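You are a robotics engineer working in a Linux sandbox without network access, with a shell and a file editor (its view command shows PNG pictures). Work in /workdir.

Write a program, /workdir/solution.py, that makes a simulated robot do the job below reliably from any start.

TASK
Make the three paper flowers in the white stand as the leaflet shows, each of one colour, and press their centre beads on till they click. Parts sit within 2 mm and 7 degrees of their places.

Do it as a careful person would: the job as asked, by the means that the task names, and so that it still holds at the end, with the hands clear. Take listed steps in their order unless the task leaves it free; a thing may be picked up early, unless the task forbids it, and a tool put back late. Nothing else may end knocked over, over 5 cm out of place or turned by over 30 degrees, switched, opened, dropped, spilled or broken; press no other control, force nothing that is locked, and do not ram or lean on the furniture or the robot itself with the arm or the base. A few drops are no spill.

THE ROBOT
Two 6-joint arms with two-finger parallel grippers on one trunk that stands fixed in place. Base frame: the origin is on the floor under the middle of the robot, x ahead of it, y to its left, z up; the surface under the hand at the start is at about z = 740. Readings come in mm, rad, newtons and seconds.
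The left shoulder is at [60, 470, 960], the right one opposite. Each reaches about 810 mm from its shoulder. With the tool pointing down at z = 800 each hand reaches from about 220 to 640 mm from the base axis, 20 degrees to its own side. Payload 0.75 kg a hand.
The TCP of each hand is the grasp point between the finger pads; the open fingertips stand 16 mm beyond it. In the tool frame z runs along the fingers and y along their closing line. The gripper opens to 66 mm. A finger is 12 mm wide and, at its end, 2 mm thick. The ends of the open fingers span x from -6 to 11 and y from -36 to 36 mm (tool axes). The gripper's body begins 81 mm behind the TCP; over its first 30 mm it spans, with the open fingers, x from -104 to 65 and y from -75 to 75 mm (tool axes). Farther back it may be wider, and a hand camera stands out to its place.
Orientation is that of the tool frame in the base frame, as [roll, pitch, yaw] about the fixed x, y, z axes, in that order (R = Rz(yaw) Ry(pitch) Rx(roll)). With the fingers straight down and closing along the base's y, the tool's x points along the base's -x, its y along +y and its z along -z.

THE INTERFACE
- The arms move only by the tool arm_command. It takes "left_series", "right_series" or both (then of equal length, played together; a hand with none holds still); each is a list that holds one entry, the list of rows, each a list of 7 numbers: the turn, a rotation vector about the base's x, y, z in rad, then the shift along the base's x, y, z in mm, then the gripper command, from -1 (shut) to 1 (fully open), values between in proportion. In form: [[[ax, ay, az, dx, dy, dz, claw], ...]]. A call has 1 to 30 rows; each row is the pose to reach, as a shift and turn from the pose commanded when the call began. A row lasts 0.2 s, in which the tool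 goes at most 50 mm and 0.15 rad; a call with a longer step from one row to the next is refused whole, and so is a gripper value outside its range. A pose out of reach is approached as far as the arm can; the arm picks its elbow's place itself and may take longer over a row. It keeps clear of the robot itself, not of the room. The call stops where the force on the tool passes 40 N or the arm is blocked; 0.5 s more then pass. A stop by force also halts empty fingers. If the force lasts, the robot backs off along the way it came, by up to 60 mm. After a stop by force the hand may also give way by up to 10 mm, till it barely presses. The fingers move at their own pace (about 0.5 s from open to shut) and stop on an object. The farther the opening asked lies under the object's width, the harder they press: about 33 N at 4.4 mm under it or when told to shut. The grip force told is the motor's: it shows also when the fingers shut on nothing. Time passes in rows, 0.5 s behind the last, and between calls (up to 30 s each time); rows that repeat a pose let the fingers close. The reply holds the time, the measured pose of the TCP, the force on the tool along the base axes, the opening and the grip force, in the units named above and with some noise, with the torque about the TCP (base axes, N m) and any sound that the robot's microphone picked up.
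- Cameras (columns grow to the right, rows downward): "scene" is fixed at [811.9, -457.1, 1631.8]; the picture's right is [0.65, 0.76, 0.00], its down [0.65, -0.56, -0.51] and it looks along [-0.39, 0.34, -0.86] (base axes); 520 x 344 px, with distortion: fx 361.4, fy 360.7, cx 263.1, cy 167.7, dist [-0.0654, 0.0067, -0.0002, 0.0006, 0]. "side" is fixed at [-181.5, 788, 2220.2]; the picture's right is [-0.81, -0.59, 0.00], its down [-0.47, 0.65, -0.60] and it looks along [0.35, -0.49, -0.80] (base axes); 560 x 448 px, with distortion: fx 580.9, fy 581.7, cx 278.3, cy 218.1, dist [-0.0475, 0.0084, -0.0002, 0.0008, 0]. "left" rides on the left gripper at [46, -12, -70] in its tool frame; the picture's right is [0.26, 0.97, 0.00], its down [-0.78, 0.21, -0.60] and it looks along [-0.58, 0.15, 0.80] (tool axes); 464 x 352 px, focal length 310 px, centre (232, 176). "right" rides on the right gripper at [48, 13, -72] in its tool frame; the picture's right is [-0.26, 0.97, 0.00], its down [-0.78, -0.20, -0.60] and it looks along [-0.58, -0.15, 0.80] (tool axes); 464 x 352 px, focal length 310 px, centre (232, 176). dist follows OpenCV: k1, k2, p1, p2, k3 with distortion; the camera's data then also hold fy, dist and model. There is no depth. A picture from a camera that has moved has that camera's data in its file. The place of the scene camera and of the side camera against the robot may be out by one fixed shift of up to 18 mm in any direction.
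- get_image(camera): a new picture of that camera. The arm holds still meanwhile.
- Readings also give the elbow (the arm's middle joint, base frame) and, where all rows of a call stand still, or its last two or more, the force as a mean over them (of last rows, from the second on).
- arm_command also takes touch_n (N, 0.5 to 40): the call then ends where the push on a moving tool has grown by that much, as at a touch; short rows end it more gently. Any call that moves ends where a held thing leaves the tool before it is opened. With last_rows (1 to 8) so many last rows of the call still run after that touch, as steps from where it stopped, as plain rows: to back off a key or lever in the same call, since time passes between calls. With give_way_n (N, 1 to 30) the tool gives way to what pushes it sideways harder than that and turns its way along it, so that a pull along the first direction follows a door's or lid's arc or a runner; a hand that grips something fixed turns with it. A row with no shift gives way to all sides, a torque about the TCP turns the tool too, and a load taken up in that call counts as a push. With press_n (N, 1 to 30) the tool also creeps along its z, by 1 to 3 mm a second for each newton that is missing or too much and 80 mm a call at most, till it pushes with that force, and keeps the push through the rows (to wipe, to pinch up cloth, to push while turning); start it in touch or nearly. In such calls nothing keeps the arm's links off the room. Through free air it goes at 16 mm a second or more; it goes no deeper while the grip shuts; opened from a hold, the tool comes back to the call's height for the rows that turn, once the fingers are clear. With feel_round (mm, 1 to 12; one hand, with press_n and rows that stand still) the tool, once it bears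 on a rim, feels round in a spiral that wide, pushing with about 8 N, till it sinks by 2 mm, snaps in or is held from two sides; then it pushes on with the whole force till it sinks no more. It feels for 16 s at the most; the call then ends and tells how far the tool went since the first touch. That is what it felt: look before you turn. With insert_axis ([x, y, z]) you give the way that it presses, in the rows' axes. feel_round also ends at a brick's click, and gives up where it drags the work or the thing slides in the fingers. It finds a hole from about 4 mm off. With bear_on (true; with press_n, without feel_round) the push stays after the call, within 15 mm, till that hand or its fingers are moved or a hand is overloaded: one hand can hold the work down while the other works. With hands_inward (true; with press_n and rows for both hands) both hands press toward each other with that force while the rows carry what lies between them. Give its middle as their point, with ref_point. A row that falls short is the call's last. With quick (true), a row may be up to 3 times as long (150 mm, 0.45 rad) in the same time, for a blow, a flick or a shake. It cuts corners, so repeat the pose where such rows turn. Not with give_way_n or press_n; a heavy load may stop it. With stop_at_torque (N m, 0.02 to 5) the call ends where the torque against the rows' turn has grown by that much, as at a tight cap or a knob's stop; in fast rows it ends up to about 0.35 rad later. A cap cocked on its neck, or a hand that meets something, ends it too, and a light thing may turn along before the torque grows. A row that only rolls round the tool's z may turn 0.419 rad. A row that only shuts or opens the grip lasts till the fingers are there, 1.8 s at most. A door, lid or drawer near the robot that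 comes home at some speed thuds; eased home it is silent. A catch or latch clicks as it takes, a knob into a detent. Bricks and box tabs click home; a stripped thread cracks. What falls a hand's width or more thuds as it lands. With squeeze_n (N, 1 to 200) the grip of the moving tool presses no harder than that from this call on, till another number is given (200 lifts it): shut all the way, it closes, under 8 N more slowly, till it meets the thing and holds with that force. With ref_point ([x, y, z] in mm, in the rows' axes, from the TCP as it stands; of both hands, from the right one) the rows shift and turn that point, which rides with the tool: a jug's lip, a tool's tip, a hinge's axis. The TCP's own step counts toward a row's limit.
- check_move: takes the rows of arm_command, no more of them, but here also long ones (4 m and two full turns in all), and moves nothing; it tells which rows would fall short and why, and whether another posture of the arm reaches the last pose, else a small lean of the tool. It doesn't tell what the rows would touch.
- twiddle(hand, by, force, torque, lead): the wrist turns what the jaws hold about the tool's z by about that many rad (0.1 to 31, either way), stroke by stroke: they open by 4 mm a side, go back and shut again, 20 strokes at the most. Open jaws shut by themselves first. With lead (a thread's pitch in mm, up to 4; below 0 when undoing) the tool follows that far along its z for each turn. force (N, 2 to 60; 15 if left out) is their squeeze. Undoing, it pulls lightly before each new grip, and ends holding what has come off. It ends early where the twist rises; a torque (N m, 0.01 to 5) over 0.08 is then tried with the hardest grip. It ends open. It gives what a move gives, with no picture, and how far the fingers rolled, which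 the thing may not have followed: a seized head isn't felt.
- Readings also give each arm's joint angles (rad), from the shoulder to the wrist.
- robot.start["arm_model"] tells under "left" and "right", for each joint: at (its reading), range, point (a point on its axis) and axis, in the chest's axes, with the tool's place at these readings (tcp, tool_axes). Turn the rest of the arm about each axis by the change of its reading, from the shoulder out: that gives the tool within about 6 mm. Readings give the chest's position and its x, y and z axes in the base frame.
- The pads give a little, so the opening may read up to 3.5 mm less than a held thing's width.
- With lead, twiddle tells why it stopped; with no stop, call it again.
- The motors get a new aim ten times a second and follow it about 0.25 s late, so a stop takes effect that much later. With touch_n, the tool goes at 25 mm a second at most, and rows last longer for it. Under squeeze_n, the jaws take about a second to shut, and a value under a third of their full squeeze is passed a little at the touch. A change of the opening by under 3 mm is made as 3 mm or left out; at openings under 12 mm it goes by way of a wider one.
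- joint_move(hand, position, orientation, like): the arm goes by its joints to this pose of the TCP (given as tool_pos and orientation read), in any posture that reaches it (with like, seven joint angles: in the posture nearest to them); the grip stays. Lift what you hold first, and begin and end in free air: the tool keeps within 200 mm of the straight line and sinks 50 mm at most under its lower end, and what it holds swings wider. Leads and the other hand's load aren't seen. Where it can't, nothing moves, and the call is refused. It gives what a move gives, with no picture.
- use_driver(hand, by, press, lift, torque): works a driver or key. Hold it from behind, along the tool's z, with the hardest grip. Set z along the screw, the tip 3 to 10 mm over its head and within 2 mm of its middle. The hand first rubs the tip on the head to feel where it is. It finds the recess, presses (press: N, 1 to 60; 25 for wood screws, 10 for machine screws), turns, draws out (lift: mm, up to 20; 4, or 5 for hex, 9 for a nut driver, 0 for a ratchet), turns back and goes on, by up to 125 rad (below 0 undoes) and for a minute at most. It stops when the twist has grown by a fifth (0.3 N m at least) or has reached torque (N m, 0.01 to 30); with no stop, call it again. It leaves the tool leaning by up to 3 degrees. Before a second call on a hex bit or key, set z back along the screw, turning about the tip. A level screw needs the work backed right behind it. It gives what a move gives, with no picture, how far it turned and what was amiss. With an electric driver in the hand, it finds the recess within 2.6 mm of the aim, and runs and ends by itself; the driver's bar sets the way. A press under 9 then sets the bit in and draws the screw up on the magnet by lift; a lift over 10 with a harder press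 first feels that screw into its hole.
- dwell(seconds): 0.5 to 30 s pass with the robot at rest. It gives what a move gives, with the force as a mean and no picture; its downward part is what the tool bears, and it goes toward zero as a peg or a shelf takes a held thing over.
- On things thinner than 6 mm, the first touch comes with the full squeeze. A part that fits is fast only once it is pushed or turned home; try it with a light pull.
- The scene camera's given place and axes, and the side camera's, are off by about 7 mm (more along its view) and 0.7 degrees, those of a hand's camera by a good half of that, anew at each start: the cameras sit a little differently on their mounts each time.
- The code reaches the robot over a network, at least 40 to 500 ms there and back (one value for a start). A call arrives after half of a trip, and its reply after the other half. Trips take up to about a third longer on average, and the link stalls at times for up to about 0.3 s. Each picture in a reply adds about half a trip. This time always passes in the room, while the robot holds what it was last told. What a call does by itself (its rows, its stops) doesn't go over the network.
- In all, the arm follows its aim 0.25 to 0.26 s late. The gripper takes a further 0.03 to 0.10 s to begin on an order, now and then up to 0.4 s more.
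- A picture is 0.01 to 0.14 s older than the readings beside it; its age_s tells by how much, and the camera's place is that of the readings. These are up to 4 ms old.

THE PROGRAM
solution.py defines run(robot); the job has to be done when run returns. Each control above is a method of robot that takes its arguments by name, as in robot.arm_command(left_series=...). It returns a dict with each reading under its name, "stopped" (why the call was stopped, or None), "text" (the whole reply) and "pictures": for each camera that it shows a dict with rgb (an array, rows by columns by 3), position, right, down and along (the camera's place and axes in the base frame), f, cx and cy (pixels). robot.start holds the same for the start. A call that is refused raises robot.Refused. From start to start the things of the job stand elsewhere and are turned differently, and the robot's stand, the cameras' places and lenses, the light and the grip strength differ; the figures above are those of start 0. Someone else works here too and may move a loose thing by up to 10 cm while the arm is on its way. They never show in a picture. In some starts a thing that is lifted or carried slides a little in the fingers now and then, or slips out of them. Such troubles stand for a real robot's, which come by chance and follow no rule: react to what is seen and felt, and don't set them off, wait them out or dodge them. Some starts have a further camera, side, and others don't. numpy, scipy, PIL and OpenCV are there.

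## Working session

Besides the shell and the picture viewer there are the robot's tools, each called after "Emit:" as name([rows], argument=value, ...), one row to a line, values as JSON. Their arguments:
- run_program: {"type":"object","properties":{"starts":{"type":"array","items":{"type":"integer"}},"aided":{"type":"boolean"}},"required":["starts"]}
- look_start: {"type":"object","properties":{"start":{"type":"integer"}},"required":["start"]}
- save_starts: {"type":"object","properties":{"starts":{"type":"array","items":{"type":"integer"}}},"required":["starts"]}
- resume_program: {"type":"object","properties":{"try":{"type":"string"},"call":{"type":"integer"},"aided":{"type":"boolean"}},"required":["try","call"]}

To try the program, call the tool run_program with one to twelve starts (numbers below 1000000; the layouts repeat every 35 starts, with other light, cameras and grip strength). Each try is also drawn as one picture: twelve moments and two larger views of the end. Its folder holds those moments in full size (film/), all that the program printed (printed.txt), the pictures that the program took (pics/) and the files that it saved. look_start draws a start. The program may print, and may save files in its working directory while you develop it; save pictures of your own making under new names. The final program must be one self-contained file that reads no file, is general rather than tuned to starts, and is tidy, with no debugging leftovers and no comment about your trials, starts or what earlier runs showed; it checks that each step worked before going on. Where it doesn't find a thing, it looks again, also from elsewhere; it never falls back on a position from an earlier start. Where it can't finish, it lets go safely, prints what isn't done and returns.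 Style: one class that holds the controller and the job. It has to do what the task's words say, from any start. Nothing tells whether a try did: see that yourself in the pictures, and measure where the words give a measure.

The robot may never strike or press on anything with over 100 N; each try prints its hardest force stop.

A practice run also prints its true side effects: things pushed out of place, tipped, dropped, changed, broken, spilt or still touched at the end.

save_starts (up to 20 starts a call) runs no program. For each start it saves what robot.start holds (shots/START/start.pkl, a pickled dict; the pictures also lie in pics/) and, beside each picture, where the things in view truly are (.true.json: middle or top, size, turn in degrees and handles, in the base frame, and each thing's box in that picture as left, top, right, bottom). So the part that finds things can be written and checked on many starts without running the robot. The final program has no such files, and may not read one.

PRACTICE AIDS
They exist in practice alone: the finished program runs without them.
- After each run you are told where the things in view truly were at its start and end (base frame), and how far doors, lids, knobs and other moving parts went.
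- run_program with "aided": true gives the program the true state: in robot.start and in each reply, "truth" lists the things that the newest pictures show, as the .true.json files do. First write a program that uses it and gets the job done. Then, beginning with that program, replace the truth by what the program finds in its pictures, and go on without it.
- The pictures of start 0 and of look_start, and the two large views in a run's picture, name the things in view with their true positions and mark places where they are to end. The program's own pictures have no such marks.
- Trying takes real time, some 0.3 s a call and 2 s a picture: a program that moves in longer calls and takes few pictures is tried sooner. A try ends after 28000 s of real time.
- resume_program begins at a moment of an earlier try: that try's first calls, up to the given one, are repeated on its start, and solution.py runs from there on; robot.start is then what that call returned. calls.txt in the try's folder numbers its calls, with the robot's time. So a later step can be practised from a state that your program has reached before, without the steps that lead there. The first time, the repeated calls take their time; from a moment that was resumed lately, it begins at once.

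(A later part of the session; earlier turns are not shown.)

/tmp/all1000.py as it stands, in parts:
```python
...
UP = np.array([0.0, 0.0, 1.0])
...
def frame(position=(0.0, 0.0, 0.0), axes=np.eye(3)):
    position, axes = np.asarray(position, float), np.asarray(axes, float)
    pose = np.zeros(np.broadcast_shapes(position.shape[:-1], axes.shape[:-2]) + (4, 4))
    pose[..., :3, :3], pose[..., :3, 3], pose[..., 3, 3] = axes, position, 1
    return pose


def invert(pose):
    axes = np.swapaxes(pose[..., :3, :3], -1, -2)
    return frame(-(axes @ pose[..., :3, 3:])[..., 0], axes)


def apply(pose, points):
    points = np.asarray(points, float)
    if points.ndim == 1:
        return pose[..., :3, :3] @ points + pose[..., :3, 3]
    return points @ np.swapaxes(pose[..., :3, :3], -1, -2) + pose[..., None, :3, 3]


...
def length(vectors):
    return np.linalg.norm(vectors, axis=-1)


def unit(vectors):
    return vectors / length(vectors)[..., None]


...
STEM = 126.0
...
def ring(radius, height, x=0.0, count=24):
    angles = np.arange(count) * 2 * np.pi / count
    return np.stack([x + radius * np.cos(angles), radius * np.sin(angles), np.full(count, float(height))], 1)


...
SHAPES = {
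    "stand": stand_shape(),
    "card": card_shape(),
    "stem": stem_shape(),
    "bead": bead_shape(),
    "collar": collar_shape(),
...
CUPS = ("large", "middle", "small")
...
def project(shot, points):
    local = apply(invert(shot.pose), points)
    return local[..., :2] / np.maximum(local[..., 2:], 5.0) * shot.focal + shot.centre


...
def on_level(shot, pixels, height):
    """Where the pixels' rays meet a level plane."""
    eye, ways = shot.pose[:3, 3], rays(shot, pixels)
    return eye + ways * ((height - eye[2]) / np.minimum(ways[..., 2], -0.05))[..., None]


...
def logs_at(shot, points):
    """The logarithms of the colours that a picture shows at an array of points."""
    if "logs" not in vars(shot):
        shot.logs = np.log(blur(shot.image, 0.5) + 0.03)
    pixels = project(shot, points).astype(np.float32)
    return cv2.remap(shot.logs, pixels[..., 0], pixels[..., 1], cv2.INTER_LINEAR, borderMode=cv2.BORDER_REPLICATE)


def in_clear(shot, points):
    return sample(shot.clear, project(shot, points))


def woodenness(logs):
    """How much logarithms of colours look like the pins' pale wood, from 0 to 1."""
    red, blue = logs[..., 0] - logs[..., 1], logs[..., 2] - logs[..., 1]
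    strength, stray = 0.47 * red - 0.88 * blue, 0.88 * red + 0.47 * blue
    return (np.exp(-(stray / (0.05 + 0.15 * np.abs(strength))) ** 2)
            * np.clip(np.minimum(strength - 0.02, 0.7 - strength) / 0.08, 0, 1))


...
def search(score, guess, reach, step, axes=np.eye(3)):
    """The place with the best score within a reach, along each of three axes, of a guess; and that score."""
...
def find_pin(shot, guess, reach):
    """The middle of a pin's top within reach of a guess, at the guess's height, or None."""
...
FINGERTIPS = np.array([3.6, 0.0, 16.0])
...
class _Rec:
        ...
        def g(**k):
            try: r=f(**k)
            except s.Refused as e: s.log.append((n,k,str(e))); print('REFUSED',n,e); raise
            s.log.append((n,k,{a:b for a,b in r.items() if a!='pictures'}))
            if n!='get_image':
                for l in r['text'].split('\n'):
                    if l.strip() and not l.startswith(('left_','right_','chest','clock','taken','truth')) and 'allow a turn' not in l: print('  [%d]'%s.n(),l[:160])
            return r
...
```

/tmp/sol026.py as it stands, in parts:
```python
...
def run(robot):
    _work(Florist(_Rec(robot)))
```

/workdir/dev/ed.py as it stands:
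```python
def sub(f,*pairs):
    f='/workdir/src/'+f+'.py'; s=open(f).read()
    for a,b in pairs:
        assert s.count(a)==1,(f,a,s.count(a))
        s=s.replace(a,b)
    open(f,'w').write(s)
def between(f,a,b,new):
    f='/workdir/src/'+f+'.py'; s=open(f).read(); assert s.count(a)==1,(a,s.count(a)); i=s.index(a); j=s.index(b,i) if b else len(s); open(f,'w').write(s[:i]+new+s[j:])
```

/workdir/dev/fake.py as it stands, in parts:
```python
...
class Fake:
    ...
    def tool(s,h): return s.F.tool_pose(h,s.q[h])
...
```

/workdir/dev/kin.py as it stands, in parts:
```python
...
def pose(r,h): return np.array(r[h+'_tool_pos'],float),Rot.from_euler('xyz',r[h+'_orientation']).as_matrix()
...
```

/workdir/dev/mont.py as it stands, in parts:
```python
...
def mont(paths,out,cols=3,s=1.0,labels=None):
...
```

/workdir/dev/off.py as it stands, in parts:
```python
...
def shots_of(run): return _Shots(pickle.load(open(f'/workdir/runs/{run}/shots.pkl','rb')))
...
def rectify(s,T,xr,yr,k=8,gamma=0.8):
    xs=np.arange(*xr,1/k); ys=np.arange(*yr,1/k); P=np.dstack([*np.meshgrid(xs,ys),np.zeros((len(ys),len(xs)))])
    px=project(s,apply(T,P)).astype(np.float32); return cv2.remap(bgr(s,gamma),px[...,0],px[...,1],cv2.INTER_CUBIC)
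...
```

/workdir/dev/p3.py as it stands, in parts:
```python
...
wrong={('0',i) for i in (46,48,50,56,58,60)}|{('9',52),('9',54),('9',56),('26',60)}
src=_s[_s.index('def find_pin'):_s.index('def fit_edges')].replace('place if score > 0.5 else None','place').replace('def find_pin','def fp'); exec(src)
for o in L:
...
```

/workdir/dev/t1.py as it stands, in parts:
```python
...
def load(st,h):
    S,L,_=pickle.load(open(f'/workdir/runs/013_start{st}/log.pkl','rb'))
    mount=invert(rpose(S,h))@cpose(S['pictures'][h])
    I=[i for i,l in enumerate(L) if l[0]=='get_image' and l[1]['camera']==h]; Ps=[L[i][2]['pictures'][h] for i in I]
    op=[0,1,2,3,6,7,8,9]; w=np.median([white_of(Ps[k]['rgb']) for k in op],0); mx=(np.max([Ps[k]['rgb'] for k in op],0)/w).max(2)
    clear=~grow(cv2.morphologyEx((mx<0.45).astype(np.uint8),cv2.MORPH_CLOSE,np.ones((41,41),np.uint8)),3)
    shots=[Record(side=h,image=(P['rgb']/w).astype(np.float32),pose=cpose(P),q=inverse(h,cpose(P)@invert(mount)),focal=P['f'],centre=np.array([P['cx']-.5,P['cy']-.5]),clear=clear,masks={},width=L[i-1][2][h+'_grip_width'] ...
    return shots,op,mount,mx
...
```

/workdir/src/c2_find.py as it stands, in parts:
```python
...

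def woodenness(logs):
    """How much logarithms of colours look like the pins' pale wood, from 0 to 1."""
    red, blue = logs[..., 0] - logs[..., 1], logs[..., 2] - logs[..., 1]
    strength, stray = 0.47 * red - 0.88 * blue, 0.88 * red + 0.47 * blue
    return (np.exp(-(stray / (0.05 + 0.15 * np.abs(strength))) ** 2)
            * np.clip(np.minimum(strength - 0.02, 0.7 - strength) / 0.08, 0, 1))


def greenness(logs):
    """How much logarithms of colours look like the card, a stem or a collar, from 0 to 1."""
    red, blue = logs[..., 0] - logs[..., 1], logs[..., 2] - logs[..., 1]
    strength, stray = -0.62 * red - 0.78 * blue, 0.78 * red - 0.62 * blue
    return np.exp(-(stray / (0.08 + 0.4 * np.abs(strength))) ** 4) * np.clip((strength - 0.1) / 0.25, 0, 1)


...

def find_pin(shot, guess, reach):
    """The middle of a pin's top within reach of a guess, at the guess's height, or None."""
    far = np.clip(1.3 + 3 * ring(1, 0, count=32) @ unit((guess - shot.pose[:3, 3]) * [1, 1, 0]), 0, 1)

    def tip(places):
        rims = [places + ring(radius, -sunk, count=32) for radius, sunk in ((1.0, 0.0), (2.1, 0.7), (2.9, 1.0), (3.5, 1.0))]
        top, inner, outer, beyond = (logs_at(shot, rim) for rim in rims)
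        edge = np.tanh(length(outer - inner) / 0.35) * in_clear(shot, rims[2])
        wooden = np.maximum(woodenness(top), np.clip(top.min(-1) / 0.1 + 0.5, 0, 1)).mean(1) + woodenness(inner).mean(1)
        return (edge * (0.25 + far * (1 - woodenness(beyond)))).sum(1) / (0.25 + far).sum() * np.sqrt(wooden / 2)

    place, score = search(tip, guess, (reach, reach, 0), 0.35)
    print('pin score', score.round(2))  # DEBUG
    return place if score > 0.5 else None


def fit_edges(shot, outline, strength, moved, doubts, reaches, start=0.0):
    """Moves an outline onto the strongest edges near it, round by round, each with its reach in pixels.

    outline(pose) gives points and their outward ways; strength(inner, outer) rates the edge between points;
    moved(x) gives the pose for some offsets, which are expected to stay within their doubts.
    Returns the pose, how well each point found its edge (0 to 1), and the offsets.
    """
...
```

View /workdir/view/a.png

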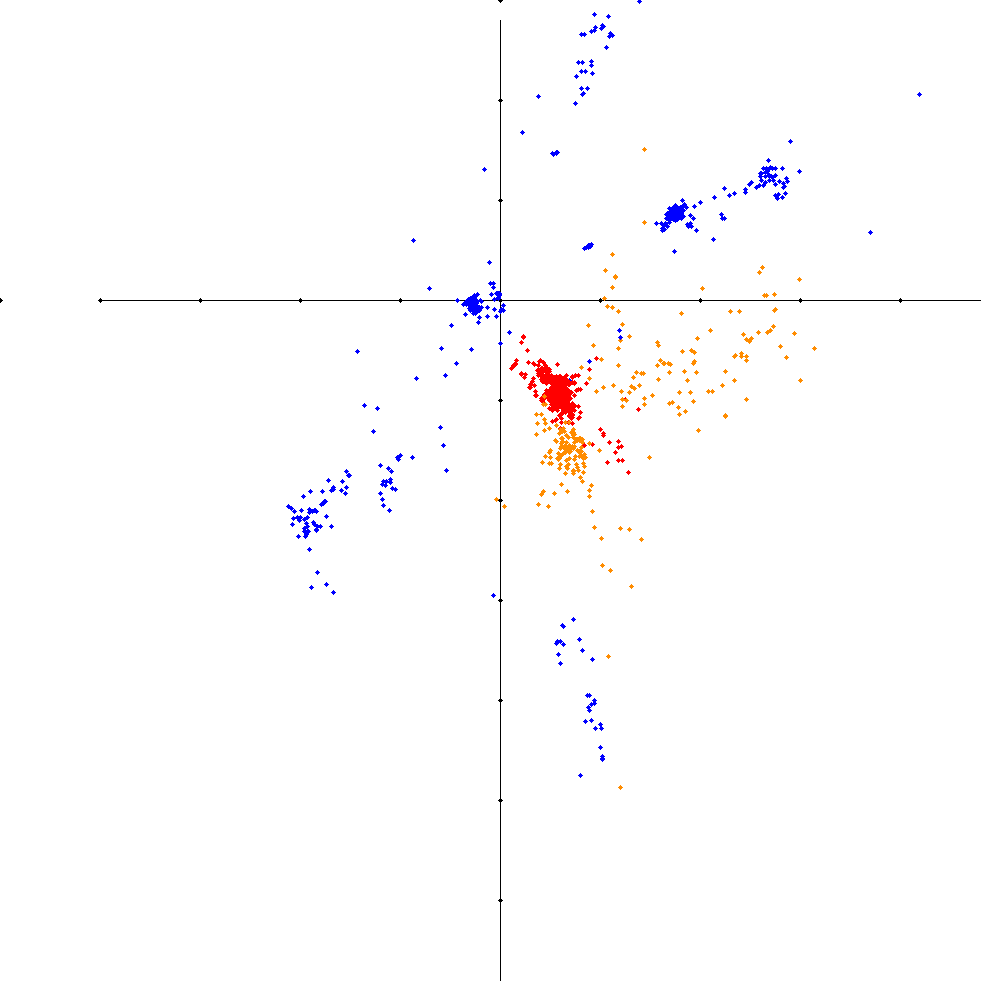

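```bash
cd /workdir && cat > /tmp/e1.py <<'EOF'
exec(open('dev/ed.py').read())
between('c2_find','def woodenness','def greenness','''def woodenness(logs):
    """How much logarithms of colours look like the pins' pale wood, from 0 to 1."""
    red, blue = logs[..., 0] - logs[..., 1], logs[..., 2] - logs[..., 1]
    strength, stray = 0.45 * red - 0.89 * blue, 0.89 * red + 0.45 * blue
    return np.exp(-(stray / 0.15) ** 4) * np.clip(np.minimum(strength - 0.05, (0.66 - strength) * 0.6) / 0.09, 0, 1)


''')
between('c2_find','def find_pin','def fit_edges','''def find_pin(shot, guess, reach):
    """The middle of a pin's top within reach of a guess, at the guess's height, or None."""
    far = ring(1, 0, count=32) @ unit((guess - shot.pose[:3, 3]) * [1, 1, 0])

    def wooden_end(places):
        tops = [logs_at(shot, places + ring(radius, 0, count=12)) for radius in (0.8, 1.7)]
        glare = np.clip(tops[0].min(-1) / 0.1 + 0.5, 0, 1)
        inside = np.maximum(woodenness(tops[0]), glare).mean(1) * woodenness(tops[1]).mean(1)
        rim = places + ring(3.6, -1, count=32)
        beyond = np.maximum(woodenness(logs_at(shot, rim)), ~in_clear(shot, rim))
        return np.sqrt(inside) - 0.7 * beyond[:, far > 0.75].mean(1) - 0.5 * beyond[:, far > -0.3].mean(1)

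    def edge(places):
        inner, outer = (logs_at(shot, places + ring(radius, -0.8, count=32)) for radius in (2.1, 2.9))
        return np.tanh(length(outer - inner) / 0.35) @ np.clip(1.5 + 3 * far, 0.1, 1)

    place, score = search(wooden_end, guess, (reach, reach, 0), 0.4)
    print('pin score', score.round(2))  # DEBUG
    return search(edge, place, (0.75, 0.75, 0), 0.25)[0] if score > 0.45 else None


''')
EOF
python3 /tmp/e1.py; cat > dev/p2.py <<'EOF'
exec(open('/workdir/dev/off.py').read())
import io,contextlib
L=pickle.load(open('/workdir/states/pins.pkl','rb')); out=[];lab=[];E=[]
for o in L:
    s=o.shot; s.image=s.image.astype(np.float32)
    with contextlib.redirect_stdout(io.StringIO()) as f: p=find_pin(s,o.guess,8)
    im=rectify(s,frame(o.ref),(-8,8),(-8,8),10.5)
    way=o.guess-s.pose[:3,3]
    if p is not None:
        q=on_level(s,project(s,p-.8*UP),p[2]); cv2.circle(im,tuple(np.round(((q-o.ref)[:2]+8)*10.5).astype(int)),26,(0,0,255),1); E.append([(p-o.ref)@unit(way*[1,1,0]),length(p-o.ref)])
    with contextlib.redirect_stdout(io.StringIO()) as g: find_pin(s,o.ref+14*unit(np.cross(way,UP)),7)
    out.append(im); lab.append('%s:%d %s %s'%(o.run[9:],o.pic,f.getvalue().split()[-1],g.getvalue().split()[-1]))
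mont(out,'view/a.png',11,1,lab); E=np.array(E); print(len(E),len(L),E.mean(0),np.sort(E[:,1])[-10:])
EOF
python3 dev/p2.py
```

```text
82 82 [0.06 0.19] [0.36 0.36 0.4  0.43 0.44 0.45 0.48 0.66 0.77 0.96]
```

View /workdir/view/a.png

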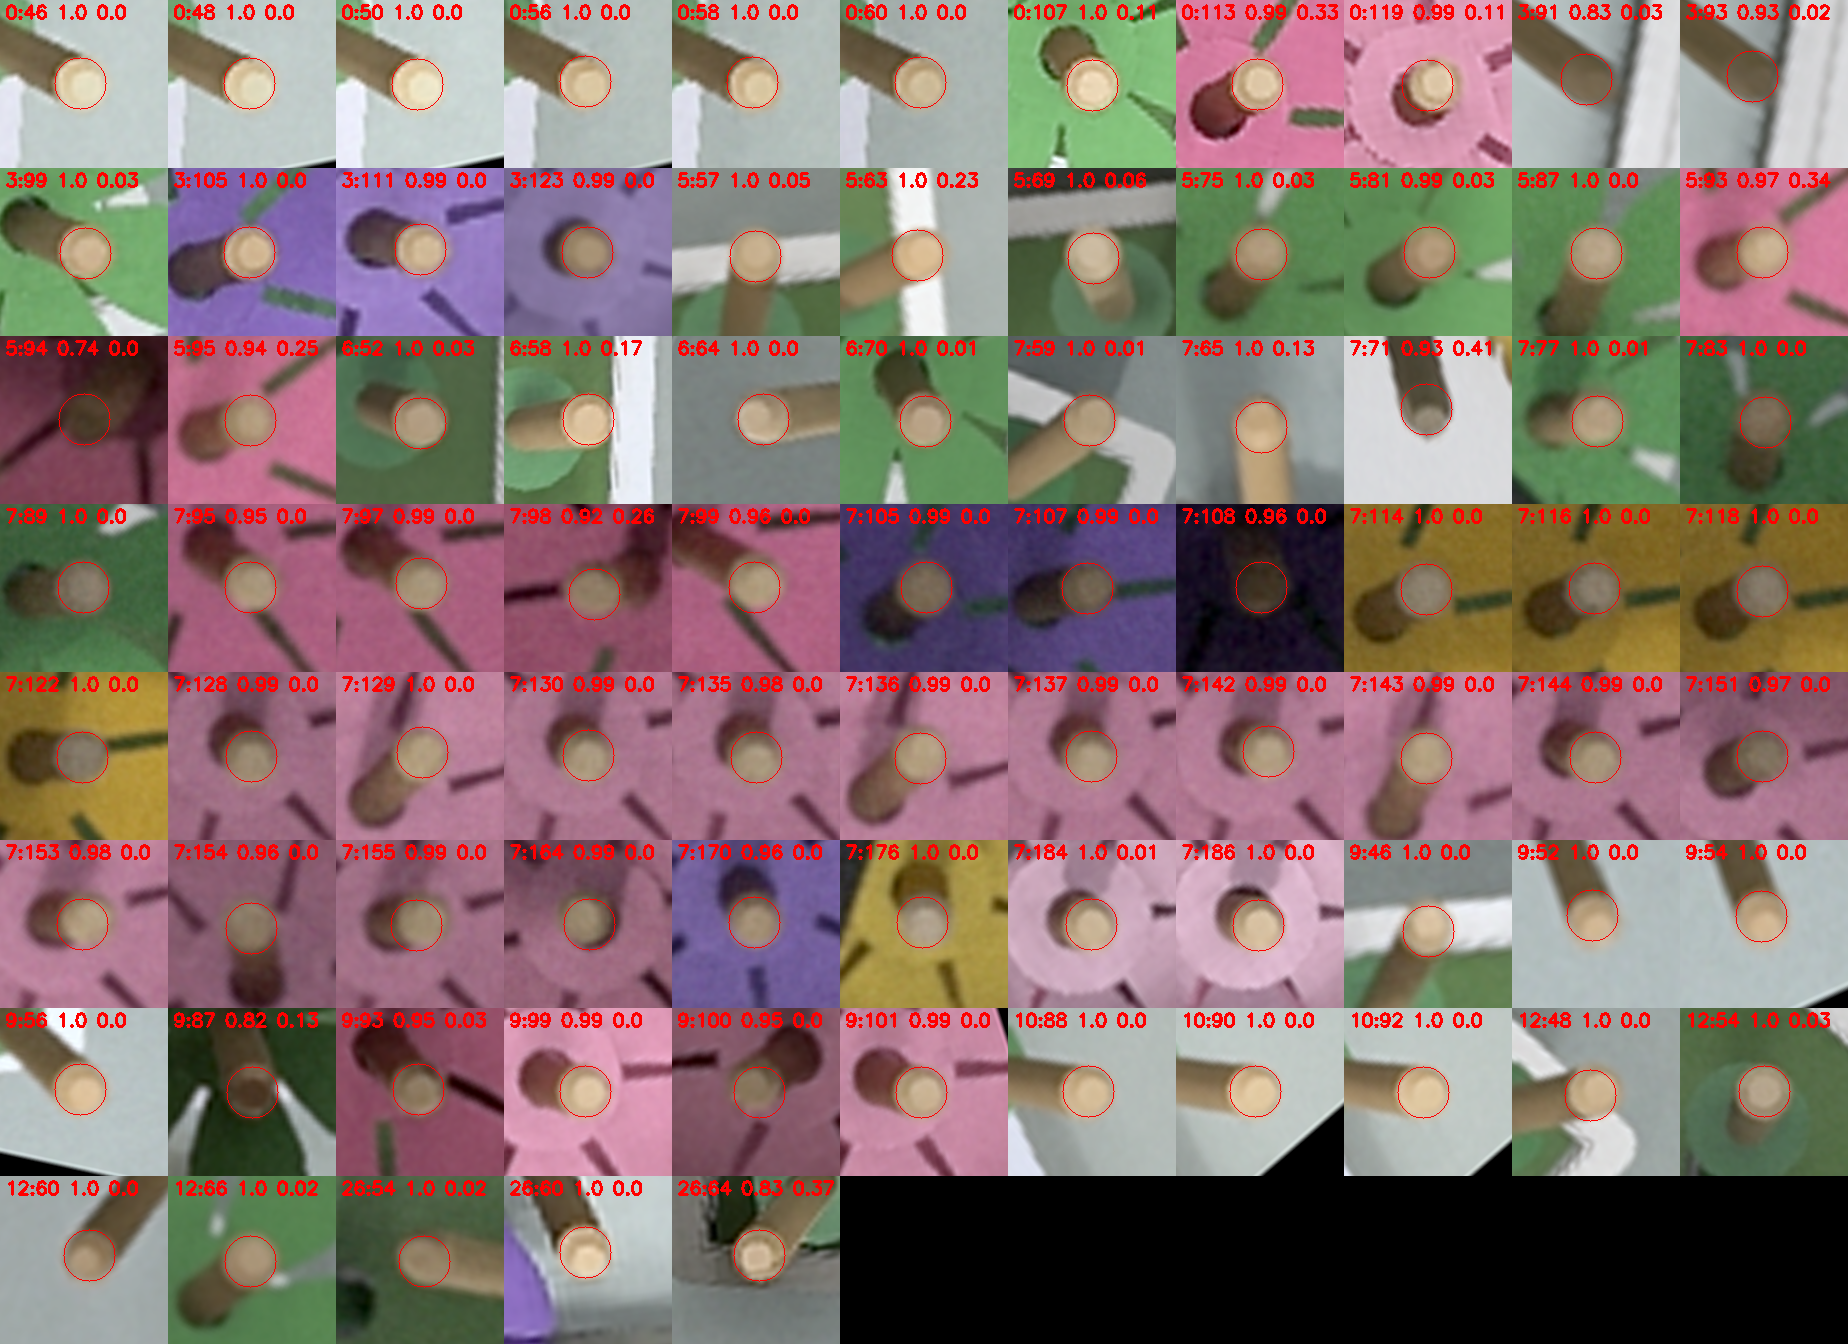

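```bash
cd /workdir && sed -i 's/0.25)\[0\] if score > 0.45 else None/0.25)[0] if score > 0.55 else None/' src/c2_find.py && cat > dev/p4.py <<'EOF'
exec(open('/workdir/dev/off.py').read())
import re,io,contextlib
out=[];lab=[]
for run in sys.argv[1].split():
    S=shots_of(run); tr=open(f'runs/{run}/trace.txt').read().split('\n'); marks=pickle.load(open(f'runs/{run}/marks.pkl','rb')); n=0
    for k,l in enumerate(tr):
        m=re.match(r'== call (\d+) t \d+ (\w+) (\w+)',l)
        if m: cur=(int(m[1]),m[2],m[3])
        m=re.match(r'   pic (\d+) call \d+ \w+ (\w+)',l)
        if m: pic=int(m[1]); by=m[2]
        if l.startswith('pin score') and by in('pick','check_stem') and n<6:
            n+=1; d=pickle.loads(marks[cur[0]]); s=S[pic]; c=apply(s.tool,FINGERTIPS)
            g=min((apply(p.pose,STEM*UP) for p in d['parts'] if p.kind=='stem' and p.pose is not None),key=lambda t:length(t-c))
            with contextlib.redirect_stdout(io.StringIO()) as f: p=find_pin(s,g,7)
            im=rectify(s,frame(g),(-14,14),(-14,14),6)
            if p is not None: q=on_level(s,project(s,p-.8*UP),p[2]); cv2.circle(im,tuple(np.round(((q-g)[:2]+14)*6).astype(int)),15,(0,0,255),1)
            out.append(im); lab.append('%s:%d %s %s'%(run[9:],pic,by[0],f.getvalue().split()[-1]))
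mont(out,'view/a.png',11,1,lab)
EOF
python3 dev/p4.py "026_start0 026_start2 026_start3 026_start5 026_start6 026_start7 026_start9 026_start10 026_start12 026_start26"; cp view/a.png view/b.png
cat > dev/p5.py <<'EOF'
exec(open('/workdir/dev/off.py').read())
import io,contextlib
L=[o for o in pickle.load(open('/tmp/pins.pkl','rb'))]; out=[];lab=[];C={}
for st in (0,3,5,6,7,9,10,12,26):
    run='026_start%d'%st; S=shots_of(run); last=-9
    for i,x in enumerate(S.S):
        if x.by=='went_in' and x.held and x.held[0] in('collar',*CUPS):
            if i!=last+1:
                s=S[i]; T=s.tool@s.held[2]; h=SHAPES[s.held[0]].hub
                im=rectify(s,T@frame(h*UP),(-8,8),(-8,8),10.5)
                for z in (0,h):
                    q=apply(invert(T),on_level(s,project(s,apply(T,ring(2.95,z))),apply(T,h*UP)[2]))
                    cv2.polylines(im,[np.round((q[:,:2]+8)*10.5).astype(np.int32)],True,(0,0,255) if z else (255,0,0),1)
                out.append(im); lab.append('%d:%d'%(st,i))
            last=i
mont(out,'view/a.png',11,1,lab)
EOF
python3 dev/p5.py
```

```text
(no output)
```

View /workdir/view/b.png

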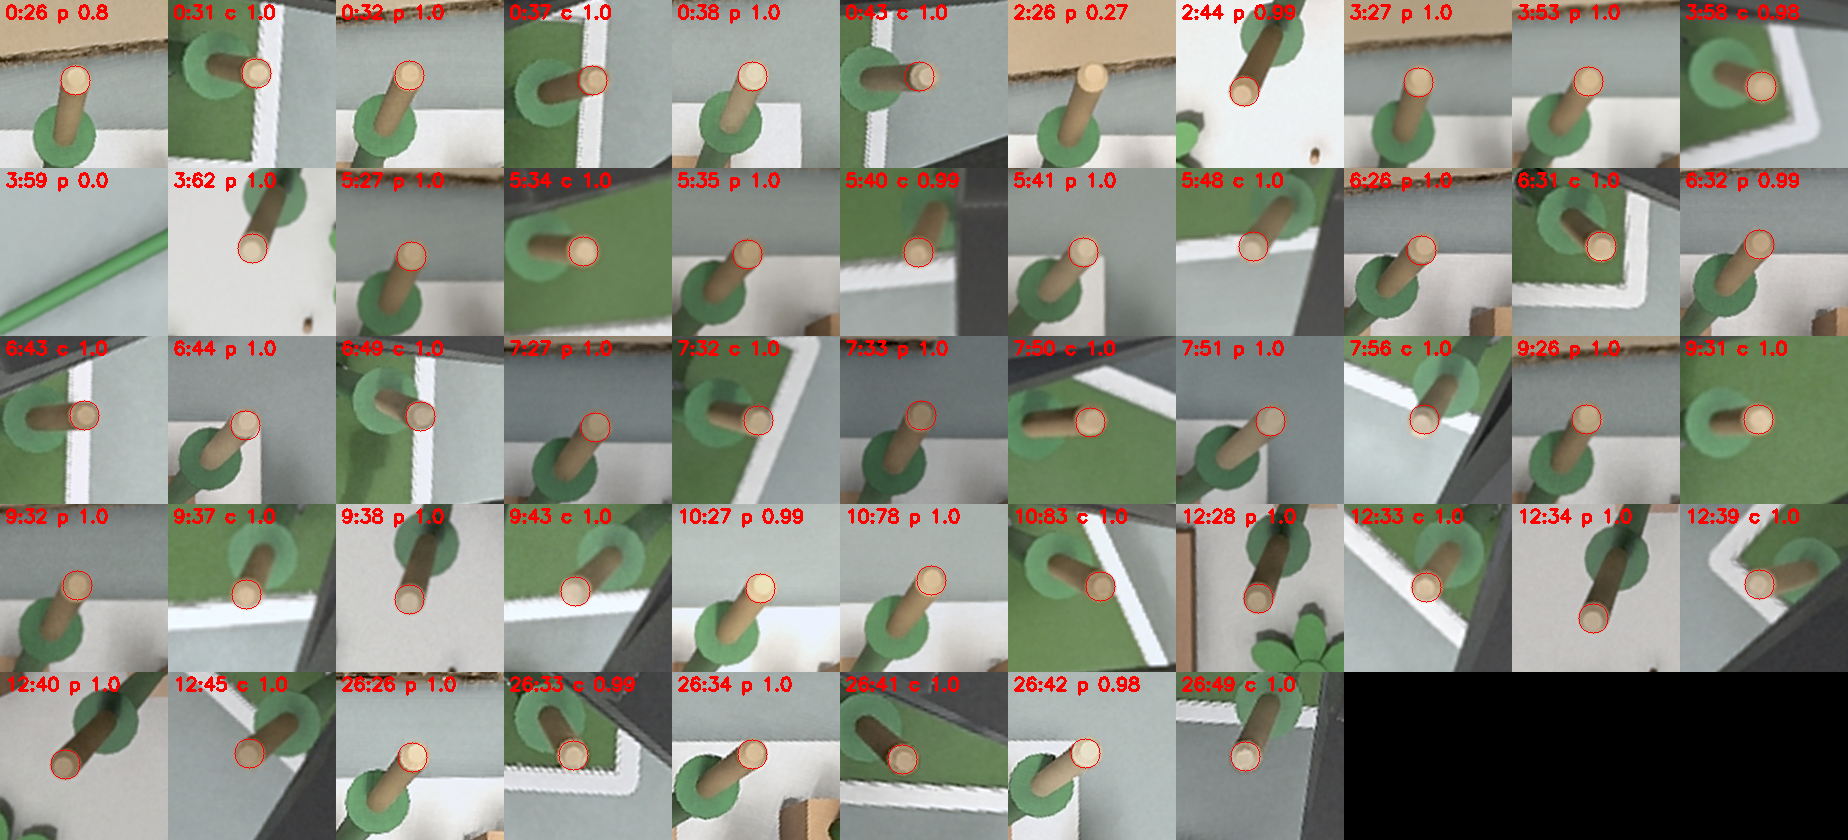

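View /workdir/view/a.png

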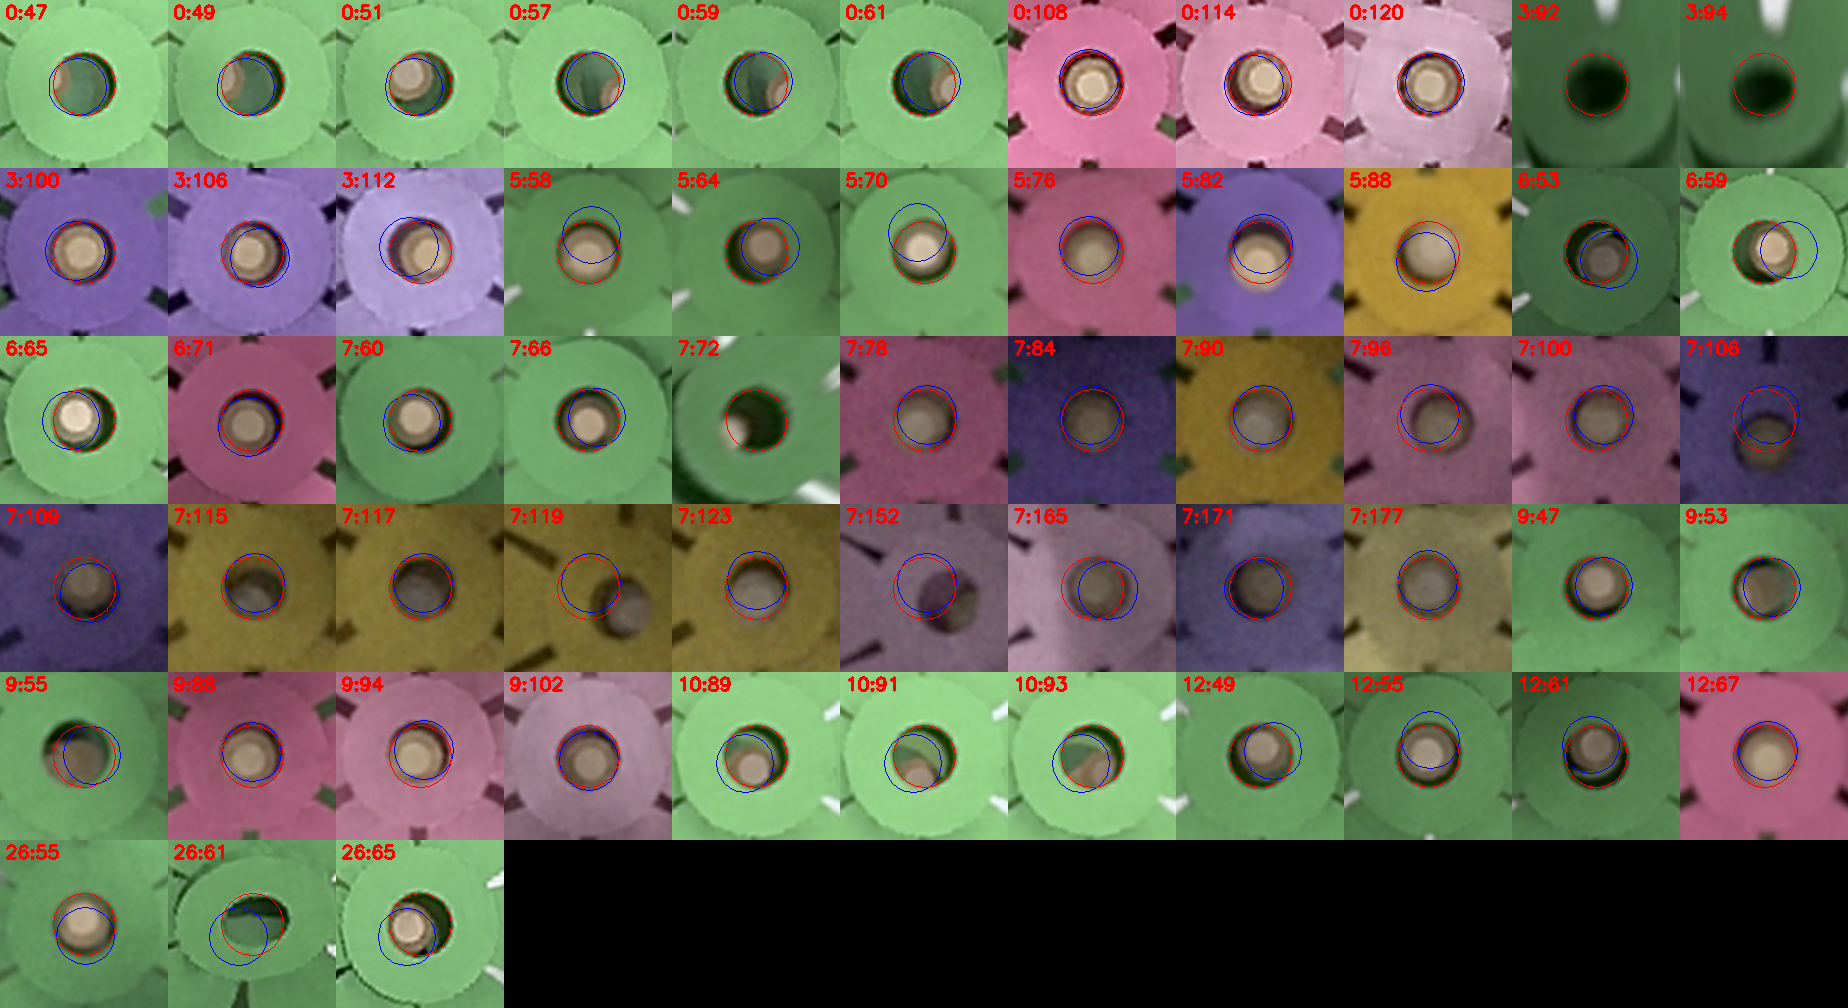

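```bash
cd /workdir && grep -n "press\|heard\|bead\|lowered\|\[[0-9]*\] " runs/026_start3/trace.txt | awk '/bead purple/{f=1} f' | head -48 | cut -c1-170; echo; awk '/bead pink/{f=1} f' runs/026_start7/trace.txt | cut -c1-170 | head -70
```

```text
627:== call 582 t 1051 bead purple
631:loose brown [ 488. -196.] bead 0.004
632:== call 588 t 1066 bead purple
633:plan bead right cost 9.6 take 0.2 grasp 20 relay
636:check bead [480.3, -193.5, 755.5] tilt 90.0 az -15 yaw -15.1 -> [480.7, -193.1, 755.5] tilt 90.0 az -15 yaw -15.1 0.02
637:shut bead right 14.3 miss [-0.2 -0.4 -0.7] [495.2, -197.0, 766.5] tilt 20.0 az 165 yaw 164.9
639:load bead moved [ 0.5 -0.  -0. ] turn [ 0. -0.  0.] miss 0.026 shown 0.87 14.3
640:== call 596 t 1083 bead purple
643:== call 601 t 1093 bead purple
647:loose brown [ 306. -146.] bead 0.031
648:== call 605 t 1100 bead purple
649:plan bead right cost 1.6 take 0.1 grasp 0 direct
651:check bead [306.4, -146.9, 740.0] tilt 0.0 az 0 yaw -0.1 -> [306.5, -146.8, 740.0] tilt 0.0 az 0 yaw -0.1 0.041
652:shut bead right 14.1 miss [ 0.3  0.4 -0.1] [314.1, -144.8, 760.6] tilt 30.0 az -165 yaw -165.1
654:load bead moved [0.4 0.2 0. ] turn [0. 0. 0.] miss 0.032 shown 0.80 14.1
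655:== call 613 t 1111 bead purple
658:load bead moved [-0.1 -0.   0. ] turn [-0.  0. -0.] miss 0.026 shown 0.81 14.1
661:  lowered 7 [ 0.4  0.8 -1.1]
662:  lowered 4 [0.8 0.8 1.9]
663:  lowered 2 [ 0.3  0.5 -0.1]
664:  lowered 0 [0.7 0.8 1.6]
665:  lowered -2 [0.7 0.6 1.6]
666:  lowered -4.5 [ 0.8  0.9 -0.4]
668:load bead moved [0.  0.1 0. ] turn [-0. -0.  0.] miss 0.063 shown 0.81 14.1
669:  lowered -9.2 [0.7 0.9 1.5]
670:press 3 False [-0.1  0.5  1. ] [2.6, 2.8, 5.2] 13.9
671:press 6 False [-2.4  0.6  0.9] [3.8, 3.3, 6.9] 13.9
672:press 9 False [-3.9 -0.   0.6] [1.6, 0.5, 9.8] 13.9
673:press 12 False [-6.   0.4 -0.2] [3.3, 3.9, 12.2] 13.9
674:press 15 False [-7.9 -1.3 -2.3] [5.8, 3.2, 14.6] 13.9
675:  [641] heard: snap
676:press 18 False [-8.4 -2.7 -3.7] [-2.2, -3.5, 16.7] 13.9
677:press 21 False [-8.7 -3.  -3.6] [-0.9, -3.3, 17.6] 13.9
678:press 24 False [-9.3 -3.8 -3.8] [2.2, 2.0, 19.7] 13.9
679:press 27 False [-9.7 -3.9 -4. ] [0.6, -2.1, 23.1] 13.9
680:press 30 False [-10.2  -3.9  -4.2] [1.6, -1.6, 26.9] 13.9
681:press 33 False [-10.8  -4.4  -4.4] [0.2, -2.1, 30.5] 13.9
682:press 36 False [-10.9  -4.5  -4.4] [4.5, 3.1, 33.3] 13.9
683:press 39 False [-11.   -4.8  -4.5] [6.6, 3.5, 37.2] 13.9
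721:Not done: the bead of the pink flower.
722:Not done: the bead of the purple flower.
723:Not done: the bead of the yellow flower.

== call 792 t 1542 bead pink
   pic 180 call 795 right views_of
   pic 181 call 797 right views_of
loose brown [ 378. -134.] bead 0.054
== call 797 t 1555 bead pink
plan bead right cost 1.3 take 0.1 grasp 0 direct
   pic 182 call 799 right pick
check bead [377.7, -134.3, 740.0] tilt 0.0 az 0 yaw 0.2 -> [377.7, -134.4, 740.0] tilt 0.0 az 0 yaw 0.2 0.014
shut bead right 14.0 miss [-0.7  0.5  0.5] [384.5, -138.4, 760.6] tilt 30.0 az 150 yaw 150.2
   pic 183 call 805 right pick
load bead moved [-0.4 -0.2  0. ] turn [0. 0. 0.] miss 0.020 shown 0.81 14.0
== call 805 t 1571 bead pink
travel right 980 2.0 431
   pic 184 call 807 right peek
load bead moved [-0.2  0.1  0. ] turn [-0. -0.  0.] miss 0.022 shown 0.80 14.0
pin score 0.6
sight [-0.1 -0.9  0. ]
  lowered 7 [ 0.2  0.1 -0.6]
  lowered 4 [-0.1  0.2  1. ]
  lowered 2 [-0.1  0.1  0.4]
  lowered 0 [-0.4  0.1  0.3]
  lowered -2 [-0.2 -0.2 -0.3]
  lowered -4.5 [ 0.1  0.1 -1.3]
   pic 185 call 817 right went_in
load bead moved [ 0.1 -0.   0. ] turn [-0. -0. -0.] miss 0.040 shown 0.81 14.0
  lowered -9.2 [0.3 0.7 0.6]
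press 3 False [ 0.8  0.3 -0.1] [-4.6, -5.0, 4.0] 13.6
press 6 False [ 1.7 -0.5 -0.3] [-1.1, -1.6, 7.5] 13.6
press 9 False [ 2.6 -2.2 -1.1] [-2.1, -2.4, 10.3] 13.6
press 12 False [ 3.1 -3.1 -2. ] [-0.7, -0.7, 13.2] 13.6
  [824] heard: snap
press 15 False [ 2.8 -3.4 -3.2] [2.4, 3.2, 16.7] 13.6
press 18 False [ 1.9 -4.4 -3.4] [-1.0, 1.7, 20.5] 13.6
press 21 False [-0.1 -5.6 -3.9] [-3.8, -2.7, 20.0] 13.6
press 24 False [-0.1 -5.8 -4. ] [1.6, 3.5, 26.1] 13.6
press 27 False [ 0.3 -5.9 -4.1] [1.7, 4.1, 31.4] 13.6
press 30 False [-0.  -6.2 -4.3] [7.2, 8.2, 33.8] 13.6
press 33 False [-0.8 -7.5 -4.4] [-1.1, 2.4, 35.2] 13.6
press 36 False [-1.  -7.7 -4.4] [4.3, 8.3, 37.8] 13.6
  [832] heard: pop
  [832] stops so far: 1, the hardest at 44 N
  [832] stopped in row 2 (right hand): the force on the tool passed its limit at 44 N (the readings are from after the stop); the commanded pose is now the measured one
Trouble: the right arm stopped (stopped in row 2 (right hand): the force on the tool passed its limit at 44 N (the readings are from after the stop); the commanded pose i
  [833] stops so far: 1, the hardest at 44 N
  [834] stops so far: 1, the hardest at 44 N
== call 834 t 1615 bead pink
  [835] stops so far: 1, the hardest at 44 N
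  [836] stops so far: 1, the hardest at 44 N
   pic 186 call 837 right peek
load bead moved [-0.3  0.4  0. ] turn [0. 0. 0.] miss 0.015 shown 0.79 14.0
pin score 0.64
sight [ 0.6 -1.   0. ]
  [838] stops so far: 1, the hardest at 44 N
  [839] stops so far: 1, the hardest at 44 N
  [840] stops so far: 1, the hardest at 44 N
  [841] stops so far: 1, the hardest at 44 N
  [842] stops so far: 1, the hardest at 44 N
  lowered 7 [ 1.  -0.2  0.1]
  [843] stops so far: 1, the hardest at 44 N
  [844] stops so far: 1, the hardest at 44 N
  [845] stops so far: 1, the hardest at 44 N
  [846] stops so far: 1, the hardest at 44 N
  lowered 4 [0.2 0.2 0.5]
  [847] stops so far: 1, the hardest at 44 N
  [848] stops so far: 1, the hardest at 44 N
  [849] stops so far: 1, the hardest at 44 N
  lowered 2 [ 0.2 -0.1  0.6]
  [850] stops so far: 1, the hardest at 44 N
  lowered 0 [ 0.2  0.3 -0.5]
  [851] stops so far: 1, the hardest at 44 N
```

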